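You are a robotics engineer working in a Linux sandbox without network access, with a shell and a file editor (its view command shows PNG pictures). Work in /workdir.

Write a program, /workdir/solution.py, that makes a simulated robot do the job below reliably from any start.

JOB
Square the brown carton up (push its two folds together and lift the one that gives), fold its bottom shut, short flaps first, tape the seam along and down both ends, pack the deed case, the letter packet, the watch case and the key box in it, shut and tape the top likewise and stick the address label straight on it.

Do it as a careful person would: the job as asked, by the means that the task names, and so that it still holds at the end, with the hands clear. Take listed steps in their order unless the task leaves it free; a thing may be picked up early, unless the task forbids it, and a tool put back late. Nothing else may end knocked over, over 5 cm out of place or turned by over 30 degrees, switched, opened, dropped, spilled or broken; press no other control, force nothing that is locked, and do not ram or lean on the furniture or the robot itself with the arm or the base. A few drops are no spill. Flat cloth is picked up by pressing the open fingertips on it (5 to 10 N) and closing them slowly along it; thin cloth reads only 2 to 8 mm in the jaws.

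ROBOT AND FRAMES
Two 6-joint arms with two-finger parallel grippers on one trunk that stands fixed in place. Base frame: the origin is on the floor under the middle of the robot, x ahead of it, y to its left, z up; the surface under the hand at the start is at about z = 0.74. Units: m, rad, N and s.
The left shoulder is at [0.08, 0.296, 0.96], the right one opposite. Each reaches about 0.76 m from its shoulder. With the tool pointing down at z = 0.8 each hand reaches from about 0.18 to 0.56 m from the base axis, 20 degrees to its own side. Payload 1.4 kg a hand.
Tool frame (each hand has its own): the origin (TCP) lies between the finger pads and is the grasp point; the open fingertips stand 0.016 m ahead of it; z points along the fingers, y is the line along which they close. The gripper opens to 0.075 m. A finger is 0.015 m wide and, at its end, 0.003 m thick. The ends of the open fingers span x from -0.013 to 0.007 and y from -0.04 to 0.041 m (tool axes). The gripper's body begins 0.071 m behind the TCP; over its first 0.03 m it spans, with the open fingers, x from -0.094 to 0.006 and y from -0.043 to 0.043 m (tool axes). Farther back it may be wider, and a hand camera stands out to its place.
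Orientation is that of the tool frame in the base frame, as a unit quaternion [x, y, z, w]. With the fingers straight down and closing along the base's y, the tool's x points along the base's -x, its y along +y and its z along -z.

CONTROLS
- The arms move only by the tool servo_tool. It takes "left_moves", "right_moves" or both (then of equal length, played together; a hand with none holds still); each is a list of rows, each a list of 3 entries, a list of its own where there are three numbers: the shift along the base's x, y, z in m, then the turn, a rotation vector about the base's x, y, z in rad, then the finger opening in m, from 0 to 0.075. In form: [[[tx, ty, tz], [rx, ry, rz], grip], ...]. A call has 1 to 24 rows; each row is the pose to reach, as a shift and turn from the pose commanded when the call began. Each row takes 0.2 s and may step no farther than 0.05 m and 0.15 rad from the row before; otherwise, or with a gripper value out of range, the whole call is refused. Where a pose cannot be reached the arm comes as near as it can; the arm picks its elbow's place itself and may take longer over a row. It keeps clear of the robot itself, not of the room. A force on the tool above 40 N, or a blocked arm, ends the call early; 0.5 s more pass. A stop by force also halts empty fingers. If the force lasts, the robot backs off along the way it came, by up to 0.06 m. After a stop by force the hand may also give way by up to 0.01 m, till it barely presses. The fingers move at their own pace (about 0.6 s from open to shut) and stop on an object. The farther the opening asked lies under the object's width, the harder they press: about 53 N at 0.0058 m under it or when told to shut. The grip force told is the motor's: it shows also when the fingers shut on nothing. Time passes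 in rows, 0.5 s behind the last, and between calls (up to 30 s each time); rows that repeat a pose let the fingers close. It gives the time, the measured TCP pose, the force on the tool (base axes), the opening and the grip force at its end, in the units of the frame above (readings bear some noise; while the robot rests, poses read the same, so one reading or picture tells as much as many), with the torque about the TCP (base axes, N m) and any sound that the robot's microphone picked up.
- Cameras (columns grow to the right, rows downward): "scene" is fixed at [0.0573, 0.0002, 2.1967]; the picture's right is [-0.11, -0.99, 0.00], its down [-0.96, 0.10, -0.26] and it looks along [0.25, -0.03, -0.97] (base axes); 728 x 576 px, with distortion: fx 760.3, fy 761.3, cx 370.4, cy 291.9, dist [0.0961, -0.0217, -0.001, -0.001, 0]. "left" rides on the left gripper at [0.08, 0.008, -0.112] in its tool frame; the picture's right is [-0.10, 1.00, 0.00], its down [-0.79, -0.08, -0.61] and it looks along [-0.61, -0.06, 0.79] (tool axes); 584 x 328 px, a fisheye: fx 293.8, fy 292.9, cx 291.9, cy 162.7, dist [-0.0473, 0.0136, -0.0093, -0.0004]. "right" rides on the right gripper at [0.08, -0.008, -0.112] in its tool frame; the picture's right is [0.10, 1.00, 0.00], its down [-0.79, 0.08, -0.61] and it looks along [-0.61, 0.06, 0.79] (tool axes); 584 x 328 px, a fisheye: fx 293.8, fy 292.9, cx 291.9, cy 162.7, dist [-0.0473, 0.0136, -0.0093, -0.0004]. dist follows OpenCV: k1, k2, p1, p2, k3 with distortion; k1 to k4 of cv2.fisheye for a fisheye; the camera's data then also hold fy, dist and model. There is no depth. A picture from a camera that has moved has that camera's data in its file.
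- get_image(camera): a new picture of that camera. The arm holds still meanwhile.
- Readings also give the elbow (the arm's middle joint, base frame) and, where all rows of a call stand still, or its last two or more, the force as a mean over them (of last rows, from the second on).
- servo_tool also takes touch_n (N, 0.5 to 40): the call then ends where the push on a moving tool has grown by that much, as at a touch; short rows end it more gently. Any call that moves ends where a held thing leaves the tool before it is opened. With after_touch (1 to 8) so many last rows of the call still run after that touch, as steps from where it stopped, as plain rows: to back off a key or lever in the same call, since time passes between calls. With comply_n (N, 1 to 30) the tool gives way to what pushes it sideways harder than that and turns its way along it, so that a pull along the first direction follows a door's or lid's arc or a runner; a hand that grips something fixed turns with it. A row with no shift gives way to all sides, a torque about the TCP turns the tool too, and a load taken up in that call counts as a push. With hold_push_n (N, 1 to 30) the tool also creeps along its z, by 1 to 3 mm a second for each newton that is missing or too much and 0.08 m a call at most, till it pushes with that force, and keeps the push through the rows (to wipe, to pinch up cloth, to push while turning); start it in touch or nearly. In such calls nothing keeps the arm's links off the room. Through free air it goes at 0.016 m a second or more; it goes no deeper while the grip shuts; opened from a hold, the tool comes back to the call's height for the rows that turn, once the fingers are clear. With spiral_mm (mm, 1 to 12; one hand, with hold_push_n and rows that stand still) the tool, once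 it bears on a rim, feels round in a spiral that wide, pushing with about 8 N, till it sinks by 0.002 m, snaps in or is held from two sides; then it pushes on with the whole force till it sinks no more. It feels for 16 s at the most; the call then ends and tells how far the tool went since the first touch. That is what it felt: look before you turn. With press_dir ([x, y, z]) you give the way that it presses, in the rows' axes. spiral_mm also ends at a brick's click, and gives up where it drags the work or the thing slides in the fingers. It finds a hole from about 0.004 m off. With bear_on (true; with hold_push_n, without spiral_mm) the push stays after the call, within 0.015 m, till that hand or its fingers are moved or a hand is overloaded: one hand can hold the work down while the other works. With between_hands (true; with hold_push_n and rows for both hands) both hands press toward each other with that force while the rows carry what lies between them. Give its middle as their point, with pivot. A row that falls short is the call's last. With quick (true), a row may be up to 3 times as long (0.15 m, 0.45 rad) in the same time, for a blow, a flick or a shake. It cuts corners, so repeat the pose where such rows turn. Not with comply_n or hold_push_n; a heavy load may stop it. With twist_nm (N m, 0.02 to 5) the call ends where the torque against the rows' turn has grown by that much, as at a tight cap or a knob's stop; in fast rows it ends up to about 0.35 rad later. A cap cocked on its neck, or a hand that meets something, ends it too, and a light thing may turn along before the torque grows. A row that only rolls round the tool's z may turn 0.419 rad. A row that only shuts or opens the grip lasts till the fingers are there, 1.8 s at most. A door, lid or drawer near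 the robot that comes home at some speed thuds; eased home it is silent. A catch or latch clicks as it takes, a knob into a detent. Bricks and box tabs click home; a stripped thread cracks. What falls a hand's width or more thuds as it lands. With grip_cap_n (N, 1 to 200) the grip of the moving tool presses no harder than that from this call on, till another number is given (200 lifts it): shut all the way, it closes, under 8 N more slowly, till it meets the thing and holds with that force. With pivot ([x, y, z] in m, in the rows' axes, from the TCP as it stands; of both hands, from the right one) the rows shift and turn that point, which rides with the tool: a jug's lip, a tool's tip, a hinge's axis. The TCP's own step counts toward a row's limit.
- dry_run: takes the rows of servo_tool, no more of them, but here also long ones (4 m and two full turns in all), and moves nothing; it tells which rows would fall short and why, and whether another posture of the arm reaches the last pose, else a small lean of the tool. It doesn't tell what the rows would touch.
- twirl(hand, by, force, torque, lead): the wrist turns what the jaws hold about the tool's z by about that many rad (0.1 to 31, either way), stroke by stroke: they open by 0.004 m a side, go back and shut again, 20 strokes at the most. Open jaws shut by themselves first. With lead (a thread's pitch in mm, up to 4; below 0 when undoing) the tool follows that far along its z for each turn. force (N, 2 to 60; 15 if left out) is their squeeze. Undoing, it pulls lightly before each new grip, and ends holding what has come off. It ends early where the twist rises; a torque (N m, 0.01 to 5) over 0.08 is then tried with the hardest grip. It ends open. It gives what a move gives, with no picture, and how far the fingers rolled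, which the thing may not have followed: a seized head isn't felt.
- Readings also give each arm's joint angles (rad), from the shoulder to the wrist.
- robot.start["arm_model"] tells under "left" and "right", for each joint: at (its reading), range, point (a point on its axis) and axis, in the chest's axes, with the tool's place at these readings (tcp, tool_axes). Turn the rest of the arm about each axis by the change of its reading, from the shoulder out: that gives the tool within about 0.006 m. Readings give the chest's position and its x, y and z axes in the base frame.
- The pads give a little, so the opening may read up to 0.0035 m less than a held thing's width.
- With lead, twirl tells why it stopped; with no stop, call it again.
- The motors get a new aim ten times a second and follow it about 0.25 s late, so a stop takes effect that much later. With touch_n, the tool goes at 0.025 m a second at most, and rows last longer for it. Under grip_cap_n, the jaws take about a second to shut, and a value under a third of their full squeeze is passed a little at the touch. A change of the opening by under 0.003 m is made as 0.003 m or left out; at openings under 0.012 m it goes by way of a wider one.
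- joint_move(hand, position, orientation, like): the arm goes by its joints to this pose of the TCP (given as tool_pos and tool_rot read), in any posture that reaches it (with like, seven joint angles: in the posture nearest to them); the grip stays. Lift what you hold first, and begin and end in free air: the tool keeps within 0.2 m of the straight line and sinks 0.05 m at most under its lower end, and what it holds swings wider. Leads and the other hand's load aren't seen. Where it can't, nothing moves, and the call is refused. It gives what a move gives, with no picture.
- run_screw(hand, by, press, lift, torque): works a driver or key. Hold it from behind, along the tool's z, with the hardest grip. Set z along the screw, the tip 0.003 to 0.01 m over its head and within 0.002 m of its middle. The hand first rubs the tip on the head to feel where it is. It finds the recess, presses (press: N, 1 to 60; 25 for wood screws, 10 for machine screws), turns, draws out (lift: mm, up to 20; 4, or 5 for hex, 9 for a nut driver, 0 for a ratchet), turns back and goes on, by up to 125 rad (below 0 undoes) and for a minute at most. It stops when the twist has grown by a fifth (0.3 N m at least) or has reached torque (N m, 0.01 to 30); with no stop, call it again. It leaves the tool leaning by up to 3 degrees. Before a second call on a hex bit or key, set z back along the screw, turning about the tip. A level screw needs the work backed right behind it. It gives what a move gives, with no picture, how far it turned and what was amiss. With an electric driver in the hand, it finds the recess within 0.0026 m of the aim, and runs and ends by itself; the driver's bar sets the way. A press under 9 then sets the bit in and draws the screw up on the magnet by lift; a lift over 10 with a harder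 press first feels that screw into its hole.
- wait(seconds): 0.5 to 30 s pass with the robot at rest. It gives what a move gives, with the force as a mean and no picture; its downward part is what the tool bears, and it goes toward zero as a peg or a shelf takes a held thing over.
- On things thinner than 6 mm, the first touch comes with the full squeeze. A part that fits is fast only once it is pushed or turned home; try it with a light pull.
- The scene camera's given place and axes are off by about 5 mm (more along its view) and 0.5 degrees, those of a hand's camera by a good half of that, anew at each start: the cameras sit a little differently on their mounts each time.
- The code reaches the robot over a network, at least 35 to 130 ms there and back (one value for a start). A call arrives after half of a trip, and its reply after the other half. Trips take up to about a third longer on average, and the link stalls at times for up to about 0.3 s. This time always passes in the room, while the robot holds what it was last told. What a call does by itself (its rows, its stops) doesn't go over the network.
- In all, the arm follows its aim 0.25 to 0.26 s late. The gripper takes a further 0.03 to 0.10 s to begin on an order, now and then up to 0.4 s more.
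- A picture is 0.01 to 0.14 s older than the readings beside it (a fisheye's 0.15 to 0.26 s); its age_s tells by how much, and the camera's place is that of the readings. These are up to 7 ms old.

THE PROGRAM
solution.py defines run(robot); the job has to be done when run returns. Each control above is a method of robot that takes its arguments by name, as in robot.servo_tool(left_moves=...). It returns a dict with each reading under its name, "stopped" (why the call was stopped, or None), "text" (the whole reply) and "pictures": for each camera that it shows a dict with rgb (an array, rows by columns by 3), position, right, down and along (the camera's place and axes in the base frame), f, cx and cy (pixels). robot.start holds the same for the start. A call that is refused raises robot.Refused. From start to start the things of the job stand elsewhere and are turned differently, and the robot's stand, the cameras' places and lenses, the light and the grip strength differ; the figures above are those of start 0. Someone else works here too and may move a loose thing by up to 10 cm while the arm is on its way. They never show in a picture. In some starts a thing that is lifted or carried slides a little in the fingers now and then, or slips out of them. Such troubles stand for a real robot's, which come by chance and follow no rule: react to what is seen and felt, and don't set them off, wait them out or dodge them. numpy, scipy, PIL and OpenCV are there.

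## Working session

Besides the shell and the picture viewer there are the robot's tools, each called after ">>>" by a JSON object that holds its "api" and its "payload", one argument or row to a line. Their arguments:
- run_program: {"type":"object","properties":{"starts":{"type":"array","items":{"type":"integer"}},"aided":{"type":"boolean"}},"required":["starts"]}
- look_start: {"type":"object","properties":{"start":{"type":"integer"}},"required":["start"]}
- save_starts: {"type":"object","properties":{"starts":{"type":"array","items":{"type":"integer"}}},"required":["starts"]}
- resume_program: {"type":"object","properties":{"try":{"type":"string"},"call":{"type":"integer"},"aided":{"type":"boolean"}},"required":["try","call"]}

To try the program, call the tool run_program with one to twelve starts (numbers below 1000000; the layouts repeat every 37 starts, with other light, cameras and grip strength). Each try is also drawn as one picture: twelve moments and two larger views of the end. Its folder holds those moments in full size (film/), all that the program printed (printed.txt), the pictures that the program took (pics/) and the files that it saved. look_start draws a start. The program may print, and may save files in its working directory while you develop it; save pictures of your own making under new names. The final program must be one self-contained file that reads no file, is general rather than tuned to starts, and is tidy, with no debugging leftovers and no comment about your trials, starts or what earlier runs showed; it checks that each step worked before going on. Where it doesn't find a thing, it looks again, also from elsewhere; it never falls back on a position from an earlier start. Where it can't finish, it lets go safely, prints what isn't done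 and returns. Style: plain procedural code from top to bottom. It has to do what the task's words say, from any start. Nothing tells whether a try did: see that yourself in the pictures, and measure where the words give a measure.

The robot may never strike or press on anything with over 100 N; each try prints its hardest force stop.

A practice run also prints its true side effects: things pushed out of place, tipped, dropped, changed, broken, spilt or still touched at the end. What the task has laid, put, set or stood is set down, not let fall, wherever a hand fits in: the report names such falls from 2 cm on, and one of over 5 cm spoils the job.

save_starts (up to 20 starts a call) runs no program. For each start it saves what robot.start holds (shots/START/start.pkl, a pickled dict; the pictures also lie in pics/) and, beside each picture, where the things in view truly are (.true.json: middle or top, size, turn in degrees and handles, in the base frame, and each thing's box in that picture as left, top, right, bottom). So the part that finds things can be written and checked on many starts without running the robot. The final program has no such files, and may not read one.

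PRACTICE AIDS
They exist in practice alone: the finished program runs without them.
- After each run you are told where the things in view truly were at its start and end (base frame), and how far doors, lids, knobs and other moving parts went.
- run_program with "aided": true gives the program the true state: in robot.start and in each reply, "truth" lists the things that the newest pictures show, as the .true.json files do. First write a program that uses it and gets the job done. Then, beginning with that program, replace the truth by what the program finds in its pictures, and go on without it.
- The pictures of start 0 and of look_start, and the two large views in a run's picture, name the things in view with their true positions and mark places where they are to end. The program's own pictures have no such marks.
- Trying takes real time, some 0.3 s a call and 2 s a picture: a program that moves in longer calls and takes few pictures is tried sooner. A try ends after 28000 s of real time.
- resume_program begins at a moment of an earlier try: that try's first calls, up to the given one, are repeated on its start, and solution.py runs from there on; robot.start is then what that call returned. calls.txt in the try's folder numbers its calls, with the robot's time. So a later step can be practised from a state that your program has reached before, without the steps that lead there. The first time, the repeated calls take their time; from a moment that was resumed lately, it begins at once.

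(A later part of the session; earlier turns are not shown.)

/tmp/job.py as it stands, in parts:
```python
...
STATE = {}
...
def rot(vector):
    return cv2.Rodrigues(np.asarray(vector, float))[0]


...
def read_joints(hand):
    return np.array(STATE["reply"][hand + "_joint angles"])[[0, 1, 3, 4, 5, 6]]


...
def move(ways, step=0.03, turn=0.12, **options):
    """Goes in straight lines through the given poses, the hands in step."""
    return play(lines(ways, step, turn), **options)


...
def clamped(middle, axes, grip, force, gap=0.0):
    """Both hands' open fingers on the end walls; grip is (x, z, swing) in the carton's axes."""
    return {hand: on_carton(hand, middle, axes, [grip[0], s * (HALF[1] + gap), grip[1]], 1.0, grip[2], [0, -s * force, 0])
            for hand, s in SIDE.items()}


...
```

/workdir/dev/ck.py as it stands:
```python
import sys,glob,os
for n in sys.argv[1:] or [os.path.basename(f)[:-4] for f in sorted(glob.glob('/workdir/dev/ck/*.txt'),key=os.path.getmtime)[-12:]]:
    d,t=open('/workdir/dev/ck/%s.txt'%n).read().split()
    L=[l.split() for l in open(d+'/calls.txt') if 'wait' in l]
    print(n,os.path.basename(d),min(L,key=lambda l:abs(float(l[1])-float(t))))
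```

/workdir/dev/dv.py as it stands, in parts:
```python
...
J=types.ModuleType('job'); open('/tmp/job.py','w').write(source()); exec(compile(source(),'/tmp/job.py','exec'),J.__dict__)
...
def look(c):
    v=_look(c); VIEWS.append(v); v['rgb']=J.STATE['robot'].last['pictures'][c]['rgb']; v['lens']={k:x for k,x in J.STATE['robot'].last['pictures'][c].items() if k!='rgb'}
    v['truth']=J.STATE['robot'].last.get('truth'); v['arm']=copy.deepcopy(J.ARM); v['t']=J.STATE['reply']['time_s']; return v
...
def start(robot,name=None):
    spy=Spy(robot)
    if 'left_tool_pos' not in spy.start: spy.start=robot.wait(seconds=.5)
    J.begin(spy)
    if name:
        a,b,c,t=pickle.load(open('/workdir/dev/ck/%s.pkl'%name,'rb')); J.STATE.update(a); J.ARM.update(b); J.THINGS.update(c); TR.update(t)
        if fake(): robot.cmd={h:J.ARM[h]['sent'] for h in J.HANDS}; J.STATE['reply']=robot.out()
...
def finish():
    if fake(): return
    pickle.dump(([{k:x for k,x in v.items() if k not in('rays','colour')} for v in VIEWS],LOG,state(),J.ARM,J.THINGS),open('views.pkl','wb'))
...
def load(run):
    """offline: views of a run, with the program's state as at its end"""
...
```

```bash
cd /workdir && cat dev/src/c_see.py dev/src/d_things.py; ls runs | tail -12; cat dev/sheet.py dev/aim.py; python -c "
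import json;d=json.load(open('shots/4/pics/000_scene.true.json'));print(json.dumps(d)[:4500])"
```

```text
# ---------------------------------------------------------------- pictures
# Colours are (log red/green, log blue/green, log green), each less the table top's.

COLOURS = {
    "table": lambda r, b, v: (np.hypot(r, b) < 0.08) & (v > -1.1),
    "card": lambda r, b, v: (r > 0.24) & (r < 0.62) & (b < -0.15) & (b > -0.52) & (b < 0.25 - r),
    "tape": lambda r, b, v: (r > 0.36) & (r < 0.95) & (b < -0.52),
    "red": lambda r, b, v: (r > 0.72) & (b < -0.06) & (b > -0.35),
    "wine": lambda r, b, v: (r > 0.6) & (b > -0.06) & (b < 0.11),
    "pink": lambda r, b, v: (r > 0.36) & (b > 0.06) & (b > 0.3 * r - 0.07) & (b < 0.7 * r) & (v > -0.6),
    "blue": lambda r, b, v: (b > 0.28) & (r < 0.25) & (r > -0.15) & (v < -0.2),
    "green": lambda r, b, v: (r < -0.04) & (b < -0.1) & (r + b < -0.2),
    "white": lambda r, b, v: (r > 0.13) & (r < 0.36) & (abs(b) < 0.14) & (v > 0.15),
    "dark": lambda r, b, v: (r > 0.1) & (r < 0.3) & (b > -0.05) & (b < 0.2) & (v < -0.25),
}


def pixel_rays(picture):
    """The direction of every pixel in the camera's axes."""
    rows, columns = np.indices(picture["rgb"].shape[:2])
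    x, y = (columns - picture["cx"]) / picture["f"], (rows - picture["cy"]) / picture["fy"]
    k = picture["dist"]
    if picture["model"] == "fisheye":
        angle = radius = np.hypot(x, y) + 1e-9
        for _ in range(10):
            angle = radius / np.polyval([*k[3::-1], 1], angle ** 2)
        return np.dstack([np.sin(angle) * x / radius, np.sin(angle) * y / radius, np.cos(angle)])
    a, b = x, y
    for _ in range(10):
        r2 = a * a + b * b
        scale = np.polyval([k[4], k[1], k[0], 1], r2)
        a, b = ((x - 2 * k[2] * a * b - k[3] * (r2 + 2 * a * a)) / scale,
                (y - k[2] * (r2 + 2 * b * b) - 2 * k[3] * a * b) / scale)
    return unit(np.dstack([a, b, np.ones_like(a)]))


def camera_pose(view, errors=None):
    """Where a picture was truly taken from, given the errors of the arm and of the camera's mount."""
    place, axes = view["given"]
    if view["camera"] == "scene":
        mount = STATE.get("scene mount", np.zeros(6)) if errors is None else errors
        return place + mount[:3], rot(mount[3:]) @ axes
    arm = ARM[view["camera"]]
    offset, shift, mount = (arm["offset"], arm["shift"], arm["mount"]) if errors is None else np.split(errors, [6, 9])
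    read, true = view["tool"], chain(view["camera"], view["joints"] + offset)
    return (true[0] + shift + true[1] @ (read[1].T @ (place - read[0]) + mount[:3]),
            true[1] @ rot(mount[3:]) @ read[1].T @ axes)


def on_level(view, rays, height):
    """Where rays meet a level plane; far away if they don't."""
    place, axes = camera_pose(view)
    rays = rays @ axes.T
    return place + rays * ((height - place[2]) / np.minimum(rays[..., 2:], -1e-3))


def view_of(camera, picture):
    if ("rays", camera) not in STATE:
        STATE["rays", camera] = pixel_rays(picture)
    view = {"camera": camera, "rays": STATE["rays", camera], "f": picture["f"],
            "given": (np.array(picture["position"], float),
                      np.column_stack([picture[name] for name in ("right", "down", "along")]))}
    if camera in HANDS:
        view.update(joints=read_joints(camera), tool=chain(camera, read_joints(camera))[:2])
    logs = np.log(cv2.GaussianBlur(picture["rgb"].astype(np.float32), (0, 0), 0.7) + 6)
    colour = np.dstack([logs[..., 0] - logs[..., 1], logs[..., 2] - logs[..., 1], logs[..., 1]])
    ground = on_level(view, view["rays"][::3, ::3], TABLE)
    sample = colour[::3, ::3][(abs(ground[..., 0] - 0.5) < 0.2) & (abs(ground[..., 1]) < 0.65)]
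    sample = sample[sample[:, 2] > 3.8]
    known = STATE["table"].get(camera)
    if known is None:
        known = np.median(sample[abs(sample[:, 0] - np.percentile(sample[:, 0], 10)) < 0.05], axis=0)
    sample = sample[np.hypot(*(sample[:, :2] - known[:2]).T) < 0.06]
    if len(sample) > 400:
        known = np.r_[np.median(sample[:, :2], axis=0), np.percentile(sample[:, 2], 65)]
    STATE["table"][camera] = known
    view["colour"] = colour - known.astype(np.float32)
    return view


def look(camera):
    return view_of(camera, STATE["robot"].get_image(camera=camera)["pictures"][camera])


def mask_of(view, *names):
    return np.any([COLOURS[name](*view["colour"].transpose(2, 0, 1)) for name in names], axis=0)


def grown(mask, pixels):
    kernel = cv2.getStructuringElement(cv2.MORPH_ELLIPSE, (2 * abs(pixels) + 1,) * 2)
    return (cv2.dilate if pixels > 0 else cv2.erode)(mask.astype(np.uint8), kernel) > 0


def blobs(view, mask, height, join=2):
    """The patches of a mask that lie over the table, largest first: (area, points at that height, mask)."""
    ground = on_level(view, view["rays"], height)
    mask = mask & (ground[..., 0] > STATE.get("table edge", 0.15) - 0.03) & (ground[..., 0] < 0.9)
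    mask &= abs(ground[..., 1]) < 0.8
    area = abs(np.cross(np.gradient(ground, axis=0), np.gradient(ground, axis=1))[..., 2])
    count, labels = cv2.connectedComponents(grown(mask, join).astype(np.uint8))
    areas = np.bincount(labels[mask], area[mask], count)
    patches = [(areas[i], mask & (labels == i)) for i in np.argsort(-areas)[:6] if i and areas[i] > 5e-5]
    return [(size, ground[patch], patch) for size, patch in patches]


def outline(view, inside, outside=None, level=0.13, measure=None):
    """Rays along the border between two masks, placed between the pixels by the colour's change."""
    outside = mask_of(view, "table") if outside is None else outside
    measure = (np.hypot(view["colour"][..., 0], view["colour"][..., 1]) if measure is None else measure) - level
    border = grown(inside, 3) & grown(outside, 3)
    found = []
    for down, right in ((1, 0), (0, 1)):
        height, width = border.shape[0] - down, border.shape[1] - right
        a, b = measure[:height, :width], measure[down:, right:]
        at = border[:height, :width] & border[down:, right:] & (a * b < 0)
        share = (a[at] / (a[at] - b[at]))[:, None]
        found.append(view["rays"][:height, :width][at] * (1 - share) + view["rays"][down:, right:][at] * share)
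    found = unit(np.vstack(found))
    return found[::len(found) // 500 + 1]


def rim_edges(rays, corners):
    """For each ray, the two corners (in camera axes) of the nearest edge of a convex body's outline."""
    first, second = np.nonzero(~np.eye(len(corners), dtype=bool))
    normals = unit(np.cross(corners[first], corners[second]) + 1e-15)
    rim = np.flatnonzero((normals @ corners.T).max(1) < 1e-9)
    nearest = rim[(rays @ normals[rim].T).argmax(1)]
    return first[nearest], second[nearest]


def fit_outlines(outlines, model, start, spread, tolerances=(16, 8, 4, 2, 1.2, 1.2)):
    """Adjusts numbers till convex bodies match outlines (view, rays). model(numbers) gives for each outline
    the camera's pose and the body's corners. Returns the numbers and each outline's misses in pixels."""
    def seen(numbers):
        return [(corners - pose[0]) @ pose[1] for pose, corners in model(numbers)]

    def misses(numbers, edges):
        return [view["f"] * (rays * unit(np.cross(corners[i], corners[j]))).sum(1)
                for (view, rays), corners, (i, j) in zip(outlines, seen(numbers), edges)]

    numbers, spread = np.array(start, float), np.asarray(spread, float)
    for tolerance in np.repeat(tolerances, 2):
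        edges = [rim_edges(rays, corners) for (_, rays), corners in zip(outlines, seen(numbers))]
        miss = np.concatenate(misses(numbers, edges))
        slopes = np.column_stack([(np.concatenate(misses(numbers + 1e-5 * e, edges)) - miss) * 1e5
                                  for e in np.eye(len(numbers))])
        weighted = slopes.T * (0.1 / (tolerance ** 2 + miss ** 2) / (1 + (miss / tolerance / 2) ** 2))
        numbers = numbers - np.linalg.solve(weighted @ slopes + np.diag(spread ** -2),
                                            weighted @ miss + (numbers - start) / spread ** 2)
    edges = [rim_edges(rays, corners) for (_, rays), corners in zip(outlines, seen(numbers))]
    return numbers, misses(numbers, edges)


def placed(corners, spot):
    """A body's corners when it stands on the table at a spot (x, y, turn)."""
    return corners @ yawed(spot[2]).T + [spot[0], spot[1], TABLE]


def fit_on_table(outlines, bodies, starts, spread=(0.05, 0.05, 0.6)):
    """The best spot of a thing, one body an outline, and the share of the outlines that it explains."""
    cameras = [camera_pose(view) for view, _ in outlines]
    fits = [fit_outlines(outlines, lambda spot: [(c, placed(b, spot)) for c, b in zip(cameras, bodies)], start, spread)
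            for start in starts]
    return max(((spot, (abs(np.concatenate(miss)) < 1.5).mean()) for spot, miss in fits), key=lambda fit: fit[1])


def viewing_pose(hand, eyes, target, twist=0.0, raised=0.2):
    """A free pose with the hand's camera at one of the eyes and the target clear of the fingers, or None."""
    s = SIDE[hand]
    mount = axes_from([-0.61, -0.06 * s, 0.79], np.array([-0.1 * s, 1, 0]))
    beside = balls_now(other_hand(hand))
    for eye in np.array(eyes, float):
        choices = []
        for roll in np.arange(0, 2 * np.pi, 0.15):
            axes = axes_from(target - eye, unit([0.3, 0.5, 0.1])) @ yawed(roll) @ rot([-raised, 0, 0]) @ mount.T
            pose = (eye - axes @ [0.08, 0.008 * s, -0.112], axes)
            if reach_margin(hand, pose) > 0.12:
                choices.append((abs(joints_for(hand, pose)[5] - twist), roll, pose))
        for _, _, pose in sorted(choices):
            if gaps(hand, pose, beside, opening=OPEN).min() > 0.025:
                return pose
    return None


def look_from(hand, eyes, target, **options):
    pose = viewing_pose(hand, eyes, np.asarray(target, float), **options)
    if pose is None:
        return None
    travel({hand: pose})
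    pause()
    return look(hand)


# ---------------------------------------------------------------- the things on the table

def both_ends(points):
    return np.array([(s * x, y, z) for s in (-1, 1) for x, y, z in points])


# The flat carton about its front wall's middle: x along the tube, y toward the left fold.
# Its flaps differ in length, so each side also has a finer shape of its own.
FLAT = both_ends([(0.13, 0.118, 0.0003), (0.13, 0.118, 0.0069), (0.13, -0.04, 0.0127), (0.13, -0.277, 0.0127),
                  (0.13, -0.277, 0.0061), (0.13, -0.12, 0.0003)])
FLAT_LEFT = both_ends([(0.1306, 0.1184, 0.0003), (0.1306, 0.1184, 0.0033), (0.1264, 0.1184, 0.0069),
                       (0.1306, -0.3, 0.0003), (0.1306, -0.3, 0.0033), (0.1264, -0.3, 0.0222)])
FLAT_RIGHT = both_ends([(0.1306, -0.2772, 0.0127), (0.1306, -0.2772, 0.0095), (0.1264, -0.2772, 0.0061),
                        (0.1306, 0.2, 0.0127), (0.1306, 0.2, 0.0095), (0.1264, 0.2, -0.0114)])
GOODS = {"deed case": ((0.16, 0.036, 0.036), "wine"), "letter packet": ((0.112, 0.054, 0.024), "pink"),
         "watch case": ((0.075, 0.052, 0.032), "blue"), "key box": ((0.07, 0.045, 0.026), "green")}
FEEDER = np.array([0.12, 0.118, 0.075])


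def standing(size):
    return box_corners(np.array(size) / 2) + [0, 0, size[2] / 2]


def note(name, spot, *bodies):
    """Remembers where a thing stands, and the boxes round its bodies that the arms keep off."""
    boxes = [(placed((body.max(0) + body.min(0)) / 2, spot), yawed(spot[2]), np.ptp(body, axis=0) / 2) for body in bodies]
    THINGS[name] = {"spot": np.array(spot, float), "boxes": boxes}


def rectangle_round(points):
    """Middle, direction of the long side, length and width of the least rectangle round points."""
    (x, y), (a, b), degrees = cv2.minAreaRect((points[:, :2] * 1000).astype(np.float32))
    return np.array([x / 1000, y / 1000, wrap(np.radians(degrees + (a < b) * 90), np.pi)]), max(a, b) / 1000, min(a, b) / 1000


def flat_outline(view):
    patches = blobs(view, grown(mask_of(view, "card"), -1), TABLE + 0.01, join=4)
    if not patches or patches[0][0] < 0.01:
        return None, np.zeros((0, 3))
    return patches[0][1], outline(view, grown(patches[0][2], 1), level=0.2)


def find_flat_carton(view):
    points, rays = flat_outline(view)
    if len(rays) < 80:
        return False
    (x, y, turn), _, _ = rectangle_round(points)
    turn = wrap(turn + np.pi / 2, np.pi)
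    starts = [[*(yawed(t) @ [0, 0.08, 0] + [x, y, 0])[:2], t] for t in (turn, 0.0)]
    spot, share = fit_on_table([(view, rays)], [FLAT], starts)
    if share > 0.45:
        note("carton", spot, FLAT)
    return share > 0.45


def find_table_edge(view):
    ground = on_level(view, view["rays"][grown(mask_of(view, "table"), -2)], TABLE)
    ground = ground[(abs(ground[:, 1]) < 0.6) & (abs(ground[:, 0] - 0.5) < 0.4)]
    STATE["table edge"] = np.percentile(ground[:, 0], 0.3)


def calibrate():
    """Learns the errors of the joints' readings and of the cameras' mounts from views of the flat carton."""
    views = []
    for hand in HANDS:
        s = SIDE[hand]
        for eye, twist in (((0.3, 0.3, 1.05), 0), ((0.45, 0.25, 1.0), 1.2), ((0.5, 0.08, 1.0), 1.5), ((0.36, 0.02, 1.0), 0),
                           ((0.24, 0.05, 0.98), -1.3), ((0.3, 0.2, 1.12), -1.3), ((0.22, 0.25, 0.98), 0)):
            middle = placed(np.array([0, -0.08, 0]), THINGS["carton"]["spot"])
            eye = np.array(eye) * [1, s, 1]
            views.append(look_from(hand, [eye, eye + 0.04 * Z, eye + [-0.04, 0.04 * s, 0.04]], middle, twist=twist * s))
        park([hand])
    views.append(look("scene"))
    outlines = [(view, flat_outline(view)[1]) for view in views if view]
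    outlines = [(view, rays) for view, rays in outlines if len(rays) > 50]
    bodies = [FLAT] * len(outlines)
    parts = {"scene": slice(3, 9), "left": slice(9, 24), "right": slice(24, 39)}
    arm_spread = [0.011, 0.009, 0.009, 0.02, 0.03, 0.011] + [0.002] * 3 + [0.003] * 3 + [0.004] * 3
    spread = [0.05, 0.05, 0.1] + [0.005] * 3 + [0.007] * 3 + arm_spread * 2
    start = np.r_[THINGS["carton"]["spot"], np.zeros(36)]

    def model(numbers):
        return [(camera_pose(view, numbers[parts[view["camera"]]]), placed(body, numbers))
                for (view, _), body in zip(outlines, bodies)]

    numbers, _ = fit_outlines(outlines, model, start, spread)
    sides = []
    for view, rays in outlines:
        place, axes = camera_pose(view, numbers[parts[view["camera"]]])
        ways = rays @ axes.T
        ground = place + ways * (TABLE + 0.006 - place[2]) / np.minimum(ways[:, 2:], -1e-3)
        x, y, _ = ((ground - placed(np.zeros(3), numbers)) @ yawed(numbers[2])).T
        sides += [((view, rays[side & (abs(x) > 0.06)]), body) for side, body in ((y > -0.03, FLAT_LEFT), (y < -0.13, FLAT_RIGHT))]
    outlines, bodies = zip(*[side for side in sides if len(side[0][1]) > 5])
    numbers, misses = fit_outlines(outlines, model, start, spread)
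    good = [view["camera"] for (view, _), miss in zip(outlines, misses) if (abs(miss) < 1.5).mean() > 0.7]
    if min(good.count(hand) for hand in HANDS) < 9:
        return False
    STATE["scene mount"] = numbers[parts["scene"]]
    for hand in HANDS:
        ARM[hand].update(zip(("offset", "shift", "mount"), np.split(numbers[parts[hand]], [6, 9])))
        ARM[hand]["aim"] = true_pose(hand)
    note("carton", numbers[:3], FLAT)
    return True
020_start4
021_start4
022_start4
023_start4
024_start4
025_start4
026_start4
027_start4
028_start4
029_start4
030_start41
030_start78
import sys,glob,os
from PIL import Image, ImageDraw
# usage: sheet.py run pattern cols scale [crop l,t,r,b] [indices]
def last(): return sorted(glob.glob('/workdir/runs/*'),key=os.path.getmtime)[-1]
a=sys.argv[1:]
run=last() if a[0]=='last' else glob.glob('/workdir/runs/%s*'%a[0])[0]
fs=[]
for pat in a[1].split(','): fs+=glob.glob(run+'/'+(pat if '/' in pat else 'pics/*'+pat)+'*.png')
fs=sorted(set(fs),key=lambda f:(int(os.path.basename(f).split('_')[0]) if os.path.basename(f)[0].isdigit() else 0,f))
fs=[f for f in fs if not os.path.basename(f).startswith('000_')]
cols=int(a[2]);sc=float(a[3])
crop=tuple(map(int,a[4].split(','))) if len(a)>4 and a[4]!='-' else None
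if len(a)>5: fs=eval('fs[%s]'%a[5]) if ':' in a[5] else [fs[int(i)] for i in a[5].split(',')]
ims=[]
for f in fs:
    im=Image.open(f).convert('RGB')
    if crop and (im.size[0]>600 or 'scene' not in a[1]): im=im.crop(crop)
    im=im.resize((int(im.size[0]*sc),int(im.size[1]*sc)),Image.LANCZOS)
    ImageDraw.Draw(im).text((3,3),os.path.basename(f)[:-4],fill=(255,255,0)); ims.append(im)
w=max(i.size[0] for i in ims);h=max(i.size[1] for i in ims)
W=Image.new('RGB',(w*min(cols,len(ims)),h*-(-len(ims)//cols)))
for i,im in enumerate(ims): W.paste(im,((i%cols)*w,(i//cols)*h))
W.save('/workdir/v/a.png'); print(run,len(ims),W.size)
import sys,glob,os
from cam import *
def aim(c,t,span=.2,w=560,h=420):
    t=np.array(t,float); z=t-c['position']; D=np.linalg.norm(z); z/=D
    up=np.array([0,0,1.]) if abs(z[2])<.9 else np.array([1.,0,0])
    x=np.cross(z,up); x/=np.linalg.norm(x); y=np.cross(z,x)
    u,v=np.meshgrid((np.arange(w)-w/2)*span/w,(np.arange(h)-h/2)*span/w)
    uv=project(c,t+u[...,None]*x+v[...,None]*y).astype(np.float32)
    return cv2.remap(c['rgb'],uv[...,0],uv[...,1],cv2.INTER_CUBIC)
def sheet(ims,cols,out='/workdir/v/a.png'):
    while len(ims)%cols: ims.append(ims[0]*0)
    Image.fromarray(np.vstack([np.hstack(ims[i:i+cols]) for i in range(0,len(ims),cols)])).save(out)
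if __name__=='__main__':
    a=sys.argv[1:]
    run=sorted(glob.glob('/workdir/runs/*'),key=os.path.getmtime)[-1] if a[0]=='last' else glob.glob('/workdir/runs/%s*'%a[0])[0]
    fs=sorted(sum([glob.glob(run+'/pics/*%s.png'%k) for k in a[1].split(',')],[]),key=lambda f:int(os.path.basename(f).split('_')[0]))
    fs=eval('fs[%s]'%a[2]) if ':' in a[2] else [fs[int(i)] for i in a[2].split(',')]
    T=eval(a[3]); T=T if np.ndim(T)==2 else [T]*len(fs); ims=[]
    w=int(a[6]) if len(a)>6 else 500
    for f,t in zip(fs,T):
        im=aim(load(f[:-4]),t,float(a[4]),w,w*3//4); cv2.putText(im,os.path.basename(f)[:-4],(3,12),0,.4,(255,0,255),1); ims.append(im)
    sheet(ims,int(a[5]))
{"time_s": 0.0, "things": [{"name": "brown carton", "centre": [0.475, 0.04, 0.742], "size": [0.24, 0.101, 0.004], "yaw": -90.0, "tilt": 0, "foot_top_z": [0.74, 0.743]}, {"name": "deed case", "centre": [0.449, -0.537, 0.758], "size": [0.16, 0.036, 0.036], "yaw": 128.0, "tilt": 0, "foot_top_z": [0.74, 0.776], "box": [581, 330, 656, 378]}, {"name": "brown carton inside", "top": [0.43, 0.04, 0.823], "size": [0.228, 0.148], "yaw": -90.0}, {"name": "letter packet", "centre": [0.463, 0.424, 0.752], "size": [0.112, 0.054, 0.024], "yaw": -90.0, "tilt": 0, "foot_top_z": [0.74, 0.764], "box": [192, 264, 245, 294]}, {"name": "watch case", "centre": [0.558, 0.398, 0.756], "size": [0.075, 0.052, 0.032], "yaw": 126.0, "tilt": 0, "foot_top_z": [0.74, 0.772], "box": [218, 226, 257, 260]}, {"name": "key box", "centre": [0.33, 0.316, 0.753], "size": [0.07, 0.045, 0.026], "yaw": 23.0, "tilt": 0, "foot_top_z": [0.74, 0.766], "box": [238, 324, 264, 357]}, {"name": "address label", "centre": [0.59, 0.28, 0.815], "size": [0.076, 0.114, 0.0], "yaw": -90.0, "tilt": 0, "foot_top_z": [0.814, 0.816], "box": [263, 206, 305, 258]},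 {"name": "brown carton back bottom flap", "centre": [0.384, -0.12, 0.751], "handles": [[0.351, -0.159, 0.751]], "moves": "turns", "axis": [0.0, -1.0, 0.0], "pivot": [0.424, -0.12, 0.751], "now": 0.0, "shut_open": [90.0, 0.0], "box": [403, 327, 486, 376]}, {"name": "brown carton front bottom flap", "centre": [0.384, 0.04, 0.742], "handles": [[0.351, 0.079, 0.742]], "moves": "turns", "axis": [0.0, 1.0, 0.0], "pivot": [0.424, 0.04, 0.742], "now": 0.0, "shut_open": [90.0, 0.0], "box": [318, 345, 375, 357]}, {"name": "brown carton left bottom flap", "centre": [0.388, 0.08, 0.748], "handles": [[0.355, 0.054, 0.749]], "moves": "turns", "axis": [0.0, -1.0, 0.03], "pivot": [0.428, 0.08, 0.748], "now": 0.0, "shut_open": [90.0, 0.0], "box": [318, 312, 382, 355]}, {"name": "brown carton back wall", "centre": [0.475, -0.12, 0.751], "moves": "turns", "axis": [-1.0, 0.0, 0.0], "pivot": [0.475, -0.24, 0.749], "now": 178.0, "shut_open": [90.0, 0.0], "box": [389, 283, 494, 343]}, {"name": "brown carton left wall", "centre": [0.475, 0.08, 0.748], "moves": "turns", "axis": [-1.0, 0.0, 0.0], "pivot": [0.475, 0.0, 0.749], "now": 2.0, "shut_open": [90.0, 0.0], "box": [323, 274, 394, 322]}, {"name": "brown carton back top flap", "centre": [0.566, -0.12, 0.751], "handles": [[0.599, -0.12, 0.751]], "moves": "turns", "axis": [0.0, 1.0, 0.0], "pivot": [0.526, -0.12, 0.751], "now": 0.0, "shut_open": [90.0, 0.0], "box": [397, 252, 496, 300]}, {"name": "brown carton front top flap", "centre": [0.566, 0.04, 0.742], "handles": [[0.599, 0.04, 0.742]], "moves": "turns", "axis": [0.0, -1.0, 0.0], "pivot": [0.526, 0.04, 0.742], "now": 0.0, "shut_open": [90.0, 0.0], "box": [338, 243, 401, 285]}, {"name": "brown carton left top flap", "centre": [0.562, 0.08, 0.748], "handles": [[0.595, 0.08, 0.748]], "moves":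 "turns", "axis": [0.0, 1.0, -0.03], "pivot": [0.522, 0.08, 0.748], "now": 0.0, "shut_open": [90.0, 0.0], "box": [332, 243, 399, 285]}, {"name": "red tape gun", "centre": [0.504, -0.348, 0.769], "size": [0.307, 0.125, 0.058], "yaw": 5.0, "tilt": 0, "foot_top_z": [0.74, 0.798], "handles": [[0.412, -0.373, 0.769]], "box": [510, 252, 572, 384]}]}
```

```bash
cd /workdir && ls runs/030* runs/030*/film runs/029*; cat runs/030*/printed.txt | head -60; tail -20 runs/030*/calls.txt
```

```text
runs/029_start4:
calls.txt
film
film.png
pics
printed.txt
solution.py
views.pkl

runs/030_start41:
calls.txt
film
film.png
pics
printed.txt
solution.py
views.pkl

runs/030_start41/film:
00_0s.png
01_10s.png
02_26s.png
03_39s.png
04_51s.png
05_65s.png
06_77s.png
07_87s.png
08_100s.png
09_106s.png
10_112s.png
11_115s.png

runs/030_start78:
calls.txt
film
film.png
pics
printed.txt
solution.py
views.pkl

runs/030_start78/film:
00_0s.png
01_11s.png
02_26s.png
03_39s.png
04_50s.png
05_63s.png
06_75s.png
07_84s.png
08_97s.png
09_102s.png
10_108s.png
11_111s.png
True [0.474 0.044 0.007]
open t87 [0.9, 13.2, 1.1] [0.0, -12.7, 0.8] [0.417, -0.092, 0.773] 170.1 [[0.417, 0.107, 0.759], [0.475, -0.16, 0.745]]
clamp t102 [-1.0, 13.6, 2.3] [0.6, -12.1, 0.3] [0.423, 0.065, 0.905] 91.7 [[0.421, 0.189, 0.824], [0.425, -0.055, 0.824]]
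0.3 t106 [0.6, 0.1, -1.2] [0.0, -1.4, -0.4] [0.423, 0.051, 0.928] 124.9 [[0.395, 0.192, 0.82], [0.44, -0.039, 0.882]]
0.8 t108 [-1.0, -0.3, 1.1] [0.0, 0.0, 1.6] [0.417, 0.041, 0.843] 142.6 [[0.4, 0.225, 0.794], [0.422, -0.016, 0.791]]
1.5707963267948966 t112 [-1.2, -0.3, 0.5] [-1.2, 0.3, 0.0] [0.417, 0.041, 0.843] 142.6 [[0.4, 0.225, 0.794], [0.422, -0.016, 0.791]]
down t113 [-0.6, 0.1, 0.2] [0.5, 0.4, 0.6] [0.417, 0.041, 0.843] 142.6 [[0.4, 0.225, 0.794], [0.422, -0.016, 0.791]]
True [0.473 0.045 0.008]
open t84 [0.7, 13.8, 0.2] [1.0, -14.0, -0.1] [0.414, -0.09, 0.774] 169.8 [[0.414, 0.109, 0.76], [0.475, -0.16, 0.745]]
clamp t99 [-0.3, 13.0, 0.6] [1.5, -11.7, 2.6] [0.419, 0.064, 0.905] 91.6 [[0.418, 0.188, 0.824], [0.419, -0.055, 0.824]]
0.3 t102 [0.7, 0.7, -0.3] [0.5, -0.6, -0.7] [0.42, 0.05, 0.93] 124.6 [[0.392, 0.189, 0.82], [0.438, -0.041, 0.885]]
0.8 t105 [0.8, -0.6, 0.4] [-0.5, -0.3, 0.4] [0.428, 0.038, 0.842] 143.0 [[0.399, 0.22, 0.793], [0.438, -0.041, 0.885]]
1.5707963267948966 t108 [-1.9, -0.3, 0.4] [-1.6, 1.0, 0.9] [0.428, 0.038, 0.842] 143.0 [[0.399, 0.22, 0.793], [0.438, -0.041, 0.885]]
down t110 [-0.9, -0.9, -0.3] [-0.4, 0.2, -0.1] [0.428, 0.038, 0.842] 143.0 [[0.399, 0.22, 0.793], [0.438, -0.041, 0.885]]tail: option used in invalid context -- 2
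```

```bash
cd /workdir && python dev/sheet.py 030_start41 'film/' 3 0.6 - 8,9,10 && ls runs/029_start4/pics | tail -30 && cat runs/029_start4/solution.py && cat runs/029_start4/printed.txt
```

```text
/workdir/runs/030_start41 3 (1152, 240)
100_scene.json
100_scene.png
102_scene.json
102_scene.png
104_scene.json
104_scene.png
106_scene.json
106_scene.png
108_scene.json
108_scene.png
110_scene.json
110_scene.png
112_scene.json
112_scene.png
114_scene.json
114_scene.png
import sys; sys.path.insert(0,'/workdir/dev')
from dv import *
def run(robot):
    start(robot,'clamp')
    try:
        T=J.together; g=(0,.025,-1.13)
        def show(t):
            J.look('scene'); r=J.STATE['reply']; print(t,'t%.1f'%r['time_s'],r['left_force'],r['right_force'],TR['brown carton back wall']['centre'],TR['brown carton back wall']['now'],[TR['brown carton %s wall'%h]['centre'] for h in J.HANDS])
        P=lambda f,up,F,x=.41,y=.07:J.clamped(np.array([x,y,.823+up]),J.rot([0,f,0]),g,F)
        J.move(T([P(0,0,15),P(0,.05,15)]),step=.01); show('lift')
        J.move(T([P(0,.05,15,.43)]),step=.01); show('x')
        J.move(T([P(0,.05,15,.43,.04)]),step=.01); show('y')
        for f in (.02,.04,.07,.1,.15,.2,.3,.5):
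            J.move(T([P(f,.05,15,.43,.04)]),step=.01,turn=.02); show(f); st('left'); st('right')
            if TR['brown carton back wall']['now']>100: break
    finally: finish()
lift t108.6 [0.7, 15.5, -2.5] [-0.5, -16.4, -1.1] [0.417, 0.065, 0.95] 89.7 [[0.416, 0.187, 0.87], [0.416, -0.057, 0.867]]
x t110.0 [-0.6, 15.3, -0.8] [-1.0, -14.6, 0.3] [0.438, 0.065, 0.951] 89.3 [[0.437, 0.187, 0.871], [0.436, -0.056, 0.867]]
y t111.3 [-0.2, 13.9, -1.0] [0.5, -13.7, -1.6] [0.437, 0.035, 0.951] 89.1 [[0.434, 0.157, 0.872], [0.436, -0.086, 0.866]]
0.02 t112.1 [0.8, 14.8, -2.0] [-0.1, -13.5, -1.5] [0.438, 0.035, 0.95] 89.4 [[0.435, 0.157, 0.871], [0.436, -0.086, 0.865]]
 l t112 [0.427 0.179 0.898] err [-1.5 -0.9 -1.3] [ 0.2 -0.4 -0.8] F [0.8, 14.8, -2.0] w 0.0601
 r t112 [ 0.426 -0.098  0.898] err [-1.9  1.9 -1. ] [-0.  -0.3  0.3] F [-0.1, -13.5, -1.5] w 0.0601
0.04 t113.0 [0.1, 14.1, -0.4] [1.2, -13.1, -0.8] [0.44, 0.035, 0.95] 89.3 [[0.435, 0.157, 0.871], [0.436, -0.086, 0.865]]
 l t113 [0.427 0.18  0.898] err [-1.3 -0.7 -1.1] [ 0.1 -0.2 -0.6] F [0.1, 14.1, -0.4] w 0.0601
 r t113 [ 0.427 -0.098  0.898] err [-1.5  2.  -1.4] [ 0.  -0.1  0.2] F [1.2, -13.1, -0.8] w 0.0601
0.07 t114.1 [-0.8, 14.1, -1.2] [0.6, -14.0, -0.9] [0.442, 0.034, 0.949] 89.5 [[0.434, 0.157, 0.87], [0.436, -0.086, 0.864]]
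 l t114 [0.427 0.18  0.897] err [-1.9 -0.5 -1.8] [ 0.3 -0.4 -0.6] F [-0.8, 14.1, -1.2] w 0.0601
 r t114 [ 0.428 -0.098  0.898] err [-1.5  2.1 -1.6] [ 0.  -0.3  0.1] F [0.6, -14.0, -0.9] w 0.0601
0.1 t115.2 [-0.4, 14.8, -1.5] [-0.1, -15.6, -0.5] [0.445, 0.034, 0.949] 89.6 [[0.434, 0.157, 0.87], [0.436, -0.086, 0.865]]
 l t115 [0.428 0.18  0.898] err [-1.7 -0.7 -1.2] [ 0.1 -0.2 -0.6] F [-0.4, 14.8, -1.5] w 0.0601
 r t115 [ 0.43  -0.099  0.898] err [-0.6  1.5 -0.8] [-0.2 -0.1  0. ] F [-0.1, -15.6, -0.5] w 0.0601
0.15 t116.5 [-1.0, 9.0, -1.0] [1.4, -9.1, 1.4] [0.432, 0.033, 0.929] 105.0 [[0.419, 0.157, 0.825], [0.439, -0.082, 0.871]]
 l t116 [0.425 0.176 0.899] err [-6.1 -3.9 -0.4] [-0.4  0.2 -1.9] F [-1.0, 9.0, -1.0] w 0.0601
 r t116 [ 0.429 -0.097  0.904] err [-2.4  3.3  4.3] [ 0.8 -1.2  1.2] F [1.4, -9.1, 1.4] w 0.0604
```

View /workdir/runs/030_start41/film/09_106s.png

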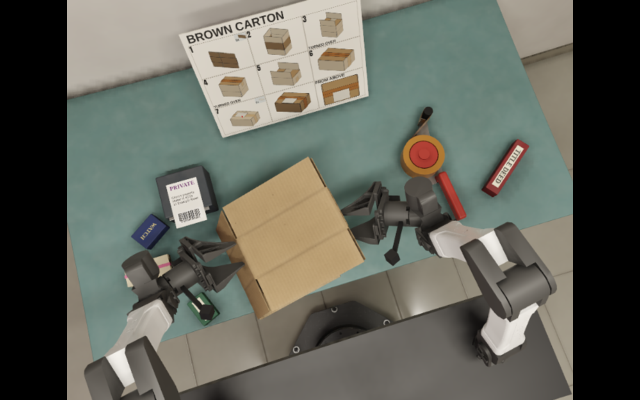

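View /workdir/runs/030_start41/film/08_100s.png

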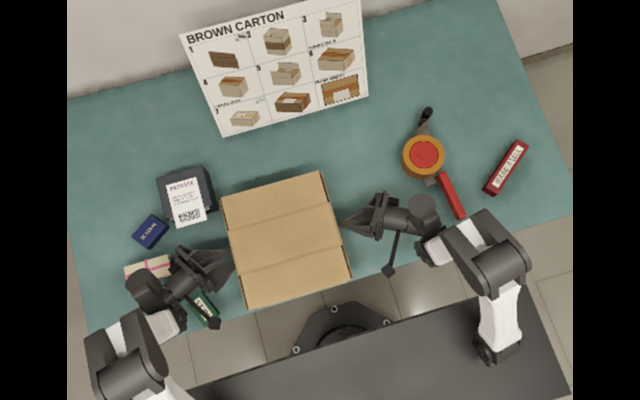

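```bash
cd /workdir && cp solution.py dev/seq_clamp.py && cat > solution.py <<'E'
import sys; sys.path.insert(0,'/workdir/dev')
from dv import *
def run(robot):
    start(robot,'clamp')
    try:
        T=J.together; g=(0,.025,-1.13)
        def show(t):
            J.look('scene'); r=J.STATE['reply']; print('%.2f'%t,'t%.1f'%r['time_s'],r['left_force'],r['right_force'],TR['brown carton back wall']['now'],[TR['brown carton %s wall'%h]['centre'] for h in J.HANDS],J.read_joints('left'),r['left_gripper_width'])
            return TR['brown carton back wall']['now']>100
        P=lambda f,up,F,x=.43,y=.04:J.clamped(np.array([x,y,.823+up]),J.rot([0,f,0]),g,F)
        J.move(T([P(0,0,12,.41,.07),P(0,.05,12)]),step=.01); show(0)
        for f in (-.1,-.2,-.1,0,.08,.1,.11,.12,.13,.14,.15,.17,.2,.3,.5):
            J.move(T([P(f,.05,12)]),step=.01,turn=.02)
            if show(f): break
        J.look('left')
    finally: finish()
E
python dev/ck.py clamp; cat runs/028_start4/printed.txt; cat runs/027_start4/printed.txt
```

```text
clamp 026_start4 ['77', '106.6', 's', 'wait']
15 t107.4 [1.1, 15.1, -0.2] [-0.5, -15.0, 2.3] [0.418, 0.064, 0.905] 91.2 [[0.418, 0.187, 0.824], [0.419, -0.056, 0.824]]
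lift t108.8 [0.7, 14.7, -1.7] [0.5, -15.5, -1.9] [0.417, 0.064, 0.912] 89.5 [[0.416, 0.187, 0.832], [0.416, -0.057, 0.828]]
w t110.6 [0.2, 14.8, -1.4] [0.7, -14.7, -0.3] [0.417, 0.064, 0.912] 89.5 [[0.416, 0.187, 0.832], [0.416, -0.057, 0.828]]
w t112.4 [-0.3, 13.8, -2.0] [0.6, -15.2, -1.0] [0.417, 0.064, 0.912] 89.5 [[0.416, 0.187, 0.832], [0.416, -0.057, 0.828]]
lift t113.9 [0.8, 12.5, -1.6] [0.4, -13.9, -0.9] [0.418, 0.065, 0.94] 89.1 [[0.416, 0.187, 0.861], [0.416, -0.057, 0.856]]
w t115.7 [1.0, 13.7, -1.0] [0.2, -13.5, -1.0] [0.418, 0.065, 0.94] 89.1 [[0.416, 0.187, 0.861], [0.416, -0.057, 0.856]]
w t117.6 [0.4, 12.9, -1.5] [0.0, -13.6, -0.7] [0.418, 0.065, 0.94] 89.1 [[0.416, 0.187, 0.861], [0.416, -0.057, 0.856]]
0.15 t119.1 [-0.7, 10.3, -0.3] [0.4, -11.6, 0.5] [0.413, 0.063, 0.923] 101.9 [[0.401, 0.188, 0.825], [0.42, -0.053, 0.859]]
0.5 t121.5 [-0.1, -0.5, -0.9] [-0.4, 0.3, -0.2] [0.42, 0.062, 0.859] 134.6 [[0.397, 0.238, 0.802], [0.428, -0.003, 0.799]]
1 t124.4 [-1.0, -1.0, 0.0] [-1.7, -0.2, 0.5] [0.421, 0.048, 0.844] 142.1 [[0.398, 0.231, 0.794], [0.429, -0.01, 0.791]]
1.57 t127.7 [-1.6, -0.2, 0.2] [-1.2, -0.1, 0.2] [0.421, 0.048, 0.844] 142.1 [[0.398, 0.231, 0.794], [0.429, -0.01, 0.791]]
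 l t108 [0.407 0.211 0.86 ] err [-0.4  0.6 -1. ] [ 0.6 -0.2 -0. ] F [0.3, 7.9, -2.8] w 0.0601
 r t108 [ 0.408 -0.07   0.863] err [ 0.2 -0.2  1.5] [ 0.3 -0.2  0.1] F [-0.3, -8.9, -0.8] w 0.0604
0 C [0.415, 0.067, 0.75] yaw -89.0 tilt 1 | I [0.372, 0.065, 0.832] | lewa 90 | riwa 90
 l t109 [0.411 0.205 0.878] err [-0.8 -0.4 -1.7] [ 0.1 -0.1 -0.4] F [0.1, 2.1, -0.3] w 0.0597
 r t109 [ 0.412 -0.074  0.88 ] err [0.1 1.2 0.3] [ 0.2 -0.1  0.1] F [0.3, -2.9, -1.7] w 0.0604
0.15 lewa 77 | riwa 77
 l t111 [0.41  0.196 0.901] err [-5.3 -4.4  5. ] [-2.2  0.2 -1.6] F [0.8, 1.1, 0.1] w 0.0597
 r t111 [ 0.41  -0.076  0.899] err [-5.1  3.7  3.6] [ 0.9 -0.1  1.6] F [0.6, -1.3, -2.2] w 0.0601
0.3 frto 1 | lewa 58 | riwa 58
 l t112 [0.415 0.189 0.917] err [-5.  -5.   5.1] [-2.1  0.5 -1.2] F [-1.3, 0.5, -0.3] w 0.0601
 r t112 [ 0.415 -0.081  0.915] err [-5.2  5.2  3.5] [ 1.4 -0.3  1.6] F [0.6, -0.6, -0.8] w 0.0601
0.5 C [0.421, 0.109, 0.764] yaw -80.0 tilt 11 | frto 1 | lewa 57 | riwa 57
 l t114 [0.42  0.183 0.928] err [-4.6 -4.5  6.6] [-2.4  0.1 -0.9] F [-0.2, -0.7, 0.2] w 0.0597
 r t114 [ 0.421 -0.087  0.926] err [-4.2  5.8  4.8] [ 1.6 -0.3  1.4] F [-0.1, 0.4, 0.5] w 0.0604
0.7 C [0.418, 0.158, 0.742] yaw -87.0 tilt 0 | I [0.373, 0.156, 0.823] | lewa 37 | riwa 37
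```

>>> {"api": "resume_program", "payload": {
  "try": "026_start4",
  "call": 77,
  "aided": true
}}

```text
start 4: the program ran to its end; ended at 122 s after 23 calls; force stops 0; side effects: cp carton right is still touched; cp carton left is still touched; picture: runs/031_start4/film.png
truly, at the start (base frame, m): brown carton middle [0.475, 0.04, 0.742], turned -90.0 degrees; deed case middle [0.449, -0.537, 0.758], turned 128.0 degrees; brown carton inside top [0.43, 0.04, 0.823], turned -90.0 degrees; letter packet middle [0.463, 0.424, 0.752], turned -90.0 degrees; watch case middle [0.558, 0.398, 0.756], turned 126.0 degrees; key box middle [0.33, 0.316, 0.753], turned 23.0 degrees; address label middle [0.59, 0.28, 0.815], turned -90.0 degrees; brown carton back bottom flap middle [0.384, -0.12, 0.751], turned to 0.0 degrees (shut 90.0, open 0.0); brown carton front bottom flap middle [0.384, 0.04, 0.742], turned to 0.0 degrees (shut 90.0, open 0.0); brown carton left bottom flap middle [0.388, 0.08, 0.748], turned to 0.0 degrees (shut 90.0, open 0.0); brown carton back wall middle [0.475, -0.12, 0.751], turned to 178.0 degrees (shut 90.0, open 0.0); brown carton left wall middle [0.475, 0.08, 0.748], turned to 2.0 degrees (shut 90.0, open 0.0); brown carton back top flap middle [0.566, -0.12, 0.751], turned to 0.0 degrees (shut 90.0, open 0.0); brown carton front top flap middle [0.566, 0.04, 0.742], turned to 0.0 degrees (shut 90.0, open 0.0); brown carton left top flap middle [0.562, 0.08, 0.748], turned to 0.0 degrees (shut 90.0, open 0.0); red tape gun middle [0.504, -0.348, 0.769], turned 5.0 degrees
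truly, at the end (base frame, m): brown carton middle [0.429, 0.043, 0.765], turned -85.0 degrees; deed case middle [0.449, -0.537, 0.758], turned 128.0 degrees; brown carton inside top [0.383, 0.055, 0.845], turned -85.0 degrees; letter packet middle [0.463, 0.424, 0.752], turned -90.0 degrees; watch case middle [0.558, 0.398, 0.756], turned 126.0 degrees; key box middle [0.33, 0.316, 0.753], turned 23.0 degrees; address label middle [0.59, 0.28, 0.815], turned -90.0 degrees; brown carton right wall middle [0.44, -0.081, 0.87], turned to 74.3 degrees (shut 90.0, open 0.0); brown carton left wall middle [0.419, 0.157, 0.824], turned to 74.3 degrees (shut 90.0, open 0.0); brown carton right bottom flap middle [0.353, -0.089, 0.87], turned to -0.0 degrees (shut 90.0, open 0.0); brown carton left top flap middle [0.506, 0.164, 0.824], turned to 0.0 degrees (shut 90.0, open 0.0); brown carton right top flap middle [0.527, -0.074, 0.87], turned to -0.0 degrees (shut 90.0, open 0.0); brown carton left bottom flap middle [0.332, 0.149, 0.824], turned to 0.0 degrees (shut 90.0, open 0.0); brown carton back wall middle [0.43, 0.032, 0.928], turned to 105.7 degrees (shut 90.0, open 0.0); brown carton back bottom flap middle [0.339, 0.024, 0.928], turned to 0.0 degrees (shut 90.0, open 0.0); brown carton back top flap middle [0.521, 0.04, 0.928], turned to 0.0 degrees (shut 90.0, open 0.0)
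truly, parts that move: brown carton back bottom flap turns from 90 (shut) to 0 (open) degrees: 0 at the start, 0 to 0 on the way, 0 at the end; brown carton front bottom flap turns from 90 (shut) to 0 (open) degrees: 0 at the start, 0 to 0 on the way, 0 at the end; brown carton left bottom flap turns from 90 (shut) to 0 (open) degrees: 0 at the start, 0 to 0 on the way, 0 at the end; brown carton back wall turns from 90 (shut) to 0 (open) degrees: 178 at the start, 89.7 to 178 on the way, 105.7 at the end; brown carton left wall turns from 90 (shut) to 0 (open) degrees: 2 at the start, 2 to 90.3 on the way, 74.3 at the end; brown carton back top flap turns from 90 (shut) to 0 (open) degrees: 0 at the start, 0 to 0 on the way, 0 at the end; brown carton front top flap turns from 90 (shut) to 0 (open) degrees: 0 at the start, 0 to 0 on the way, 0 at the end; brown carton left top flap turns from 90 (shut) to 0 (open) degrees: 0 at the start, 0 to 0 on the way, 0 at the end
0.00 t108.8 [-0.2, 11.9, -2.9] [-0.9, -12.6, -1.0] 89.9 [[0.435, 0.157, 0.869], [0.437, -0.086, 0.866]] [-0.127  0.522  2.421 -0.834  0.426  1.447] 0.0601
-0.10 t110.7 [-1.0, 13.4, -1.5] [-0.1, -12.7, 0.6] 89.9 [[0.436, 0.157, 0.871], [0.438, -0.087, 0.867]] [-0.129  0.557  2.457 -1.023  0.421  1.47 ] 0.0601
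-0.20 t112.6 [0.7, 10.9, -1.4] [0.1, -12.2, 0.5] 90.0 [[0.436, 0.157, 0.871], [0.438, -0.087, 0.867]] [-0.131  0.602  2.487 -1.211  0.415  1.489] 0.0601
-0.10 t114.3 [-0.6, 12.4, -2.0] [0.0, -13.0, -1.4] 89.7 [[0.436, 0.157, 0.87], [0.437, -0.087, 0.866]] [-0.129  0.564  2.457 -1.037  0.415  1.473] 0.0601
0.00 t115.9 [0.2, 12.3, -1.7] [0.0, -10.8, -0.5] 89.9 [[0.434, 0.157, 0.87], [0.437, -0.086, 0.865]] [-0.127  0.515  2.423 -0.817  0.426  1.436] 0.0601
0.08 t117.4 [0.0, 10.7, -3.2] [0.8, -11.6, -0.8] 89.8 [[0.435, 0.157, 0.87], [0.436, -0.087, 0.865]] [-0.126  0.489  2.381 -0.658  0.436  1.419] 0.0601
0.10 t118.3 [0.4, 12.2, -0.9] [-0.9, -11.6, -0.6] 90.0 [[0.435, 0.157, 0.87], [0.437, -0.086, 0.866]] [-0.126  0.485  2.367 -0.611  0.436  1.41 ] 0.0601
0.11 t119.2 [-1.1, 12.4, -1.3] [0.0, -11.2, -1.5] 90.0 [[0.435, 0.157, 0.871], [0.436, -0.087, 0.867]] [-0.126  0.485  2.372 -0.623  0.436  1.421] 0.0601
0.12 t120.2 [-0.2, 11.4, -1.1] [-0.5, -11.4, -0.7] 90.2 [[0.435, 0.157, 0.87], [0.435, -0.087, 0.866]] [-0.126  0.485  2.358 -0.579  0.436  1.405] 0.0601
0.13 t121.1 [0.3, 13.2, -1.9] [0.4, -12.1, -0.5] 90.1 [[0.435, 0.157, 0.869], [0.435, -0.087, 0.866]] [-0.124  0.485  2.358 -0.583  0.442  1.417] 0.0601
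0.14 t122.2 [0.0, 6.4, -0.8] [1.4, -6.0, -0.1] 105.6 [[0.419, 0.157, 0.824], [0.44, -0.082, 0.87]] [-0.117  0.48   2.351 -0.541  0.428  1.403] 0.0601
```

```bash
cd /workdir && cat > solution.py <<'E'
import sys; sys.path.insert(0,'/workdir/dev')
from dv import *
def run(robot):
    start(robot,'clamp')
    try:
        T=J.together; g0=(0,.025,-1.13); g=(0,.025,-.8)
        def show(t):
            J.look('scene'); r=J.STATE['reply']; c=TR['brown carton back top flap']['centre']; d=TR['brown carton back bottom flap']['centre']
            print('%.2f'%t,'t%.1f'%r['time_s'],r['left_force'],r['right_force'],TR['brown carton back wall']['now'],'pitch %.2f'%np.arctan2(d[2]-c[2],c[0]-d[0]),[TR['brown carton %s wall'%h]['centre'] for h in J.HANDS])
            return TR['brown carton back wall']['now']>100
        P=lambda f,up,F,x=.43,y=.04,g=g:J.clamped(np.array([x,y,.823+up]),J.rot([0,f,0]),g,F)
        J.move(T([P(0,0,2,.41,.07,g0),P(0,0,2,.41,.07),P(0,0,12,.41,.07)]),step=.005,turn=.05); show(0); J.look('left'); J.look('right')
        J.move(T([P(0,.05,12)]),step=.01); show(0)
        for f in (.08,.12,.16,.25,.4,.6,.9,1.2):
            J.move(T([P(f,.05+.03*f,12)]),step=.01,turn=.04)
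            if show(f): break
        J.look('left')
    finally: finish()
E
```

```text
(no output)
```

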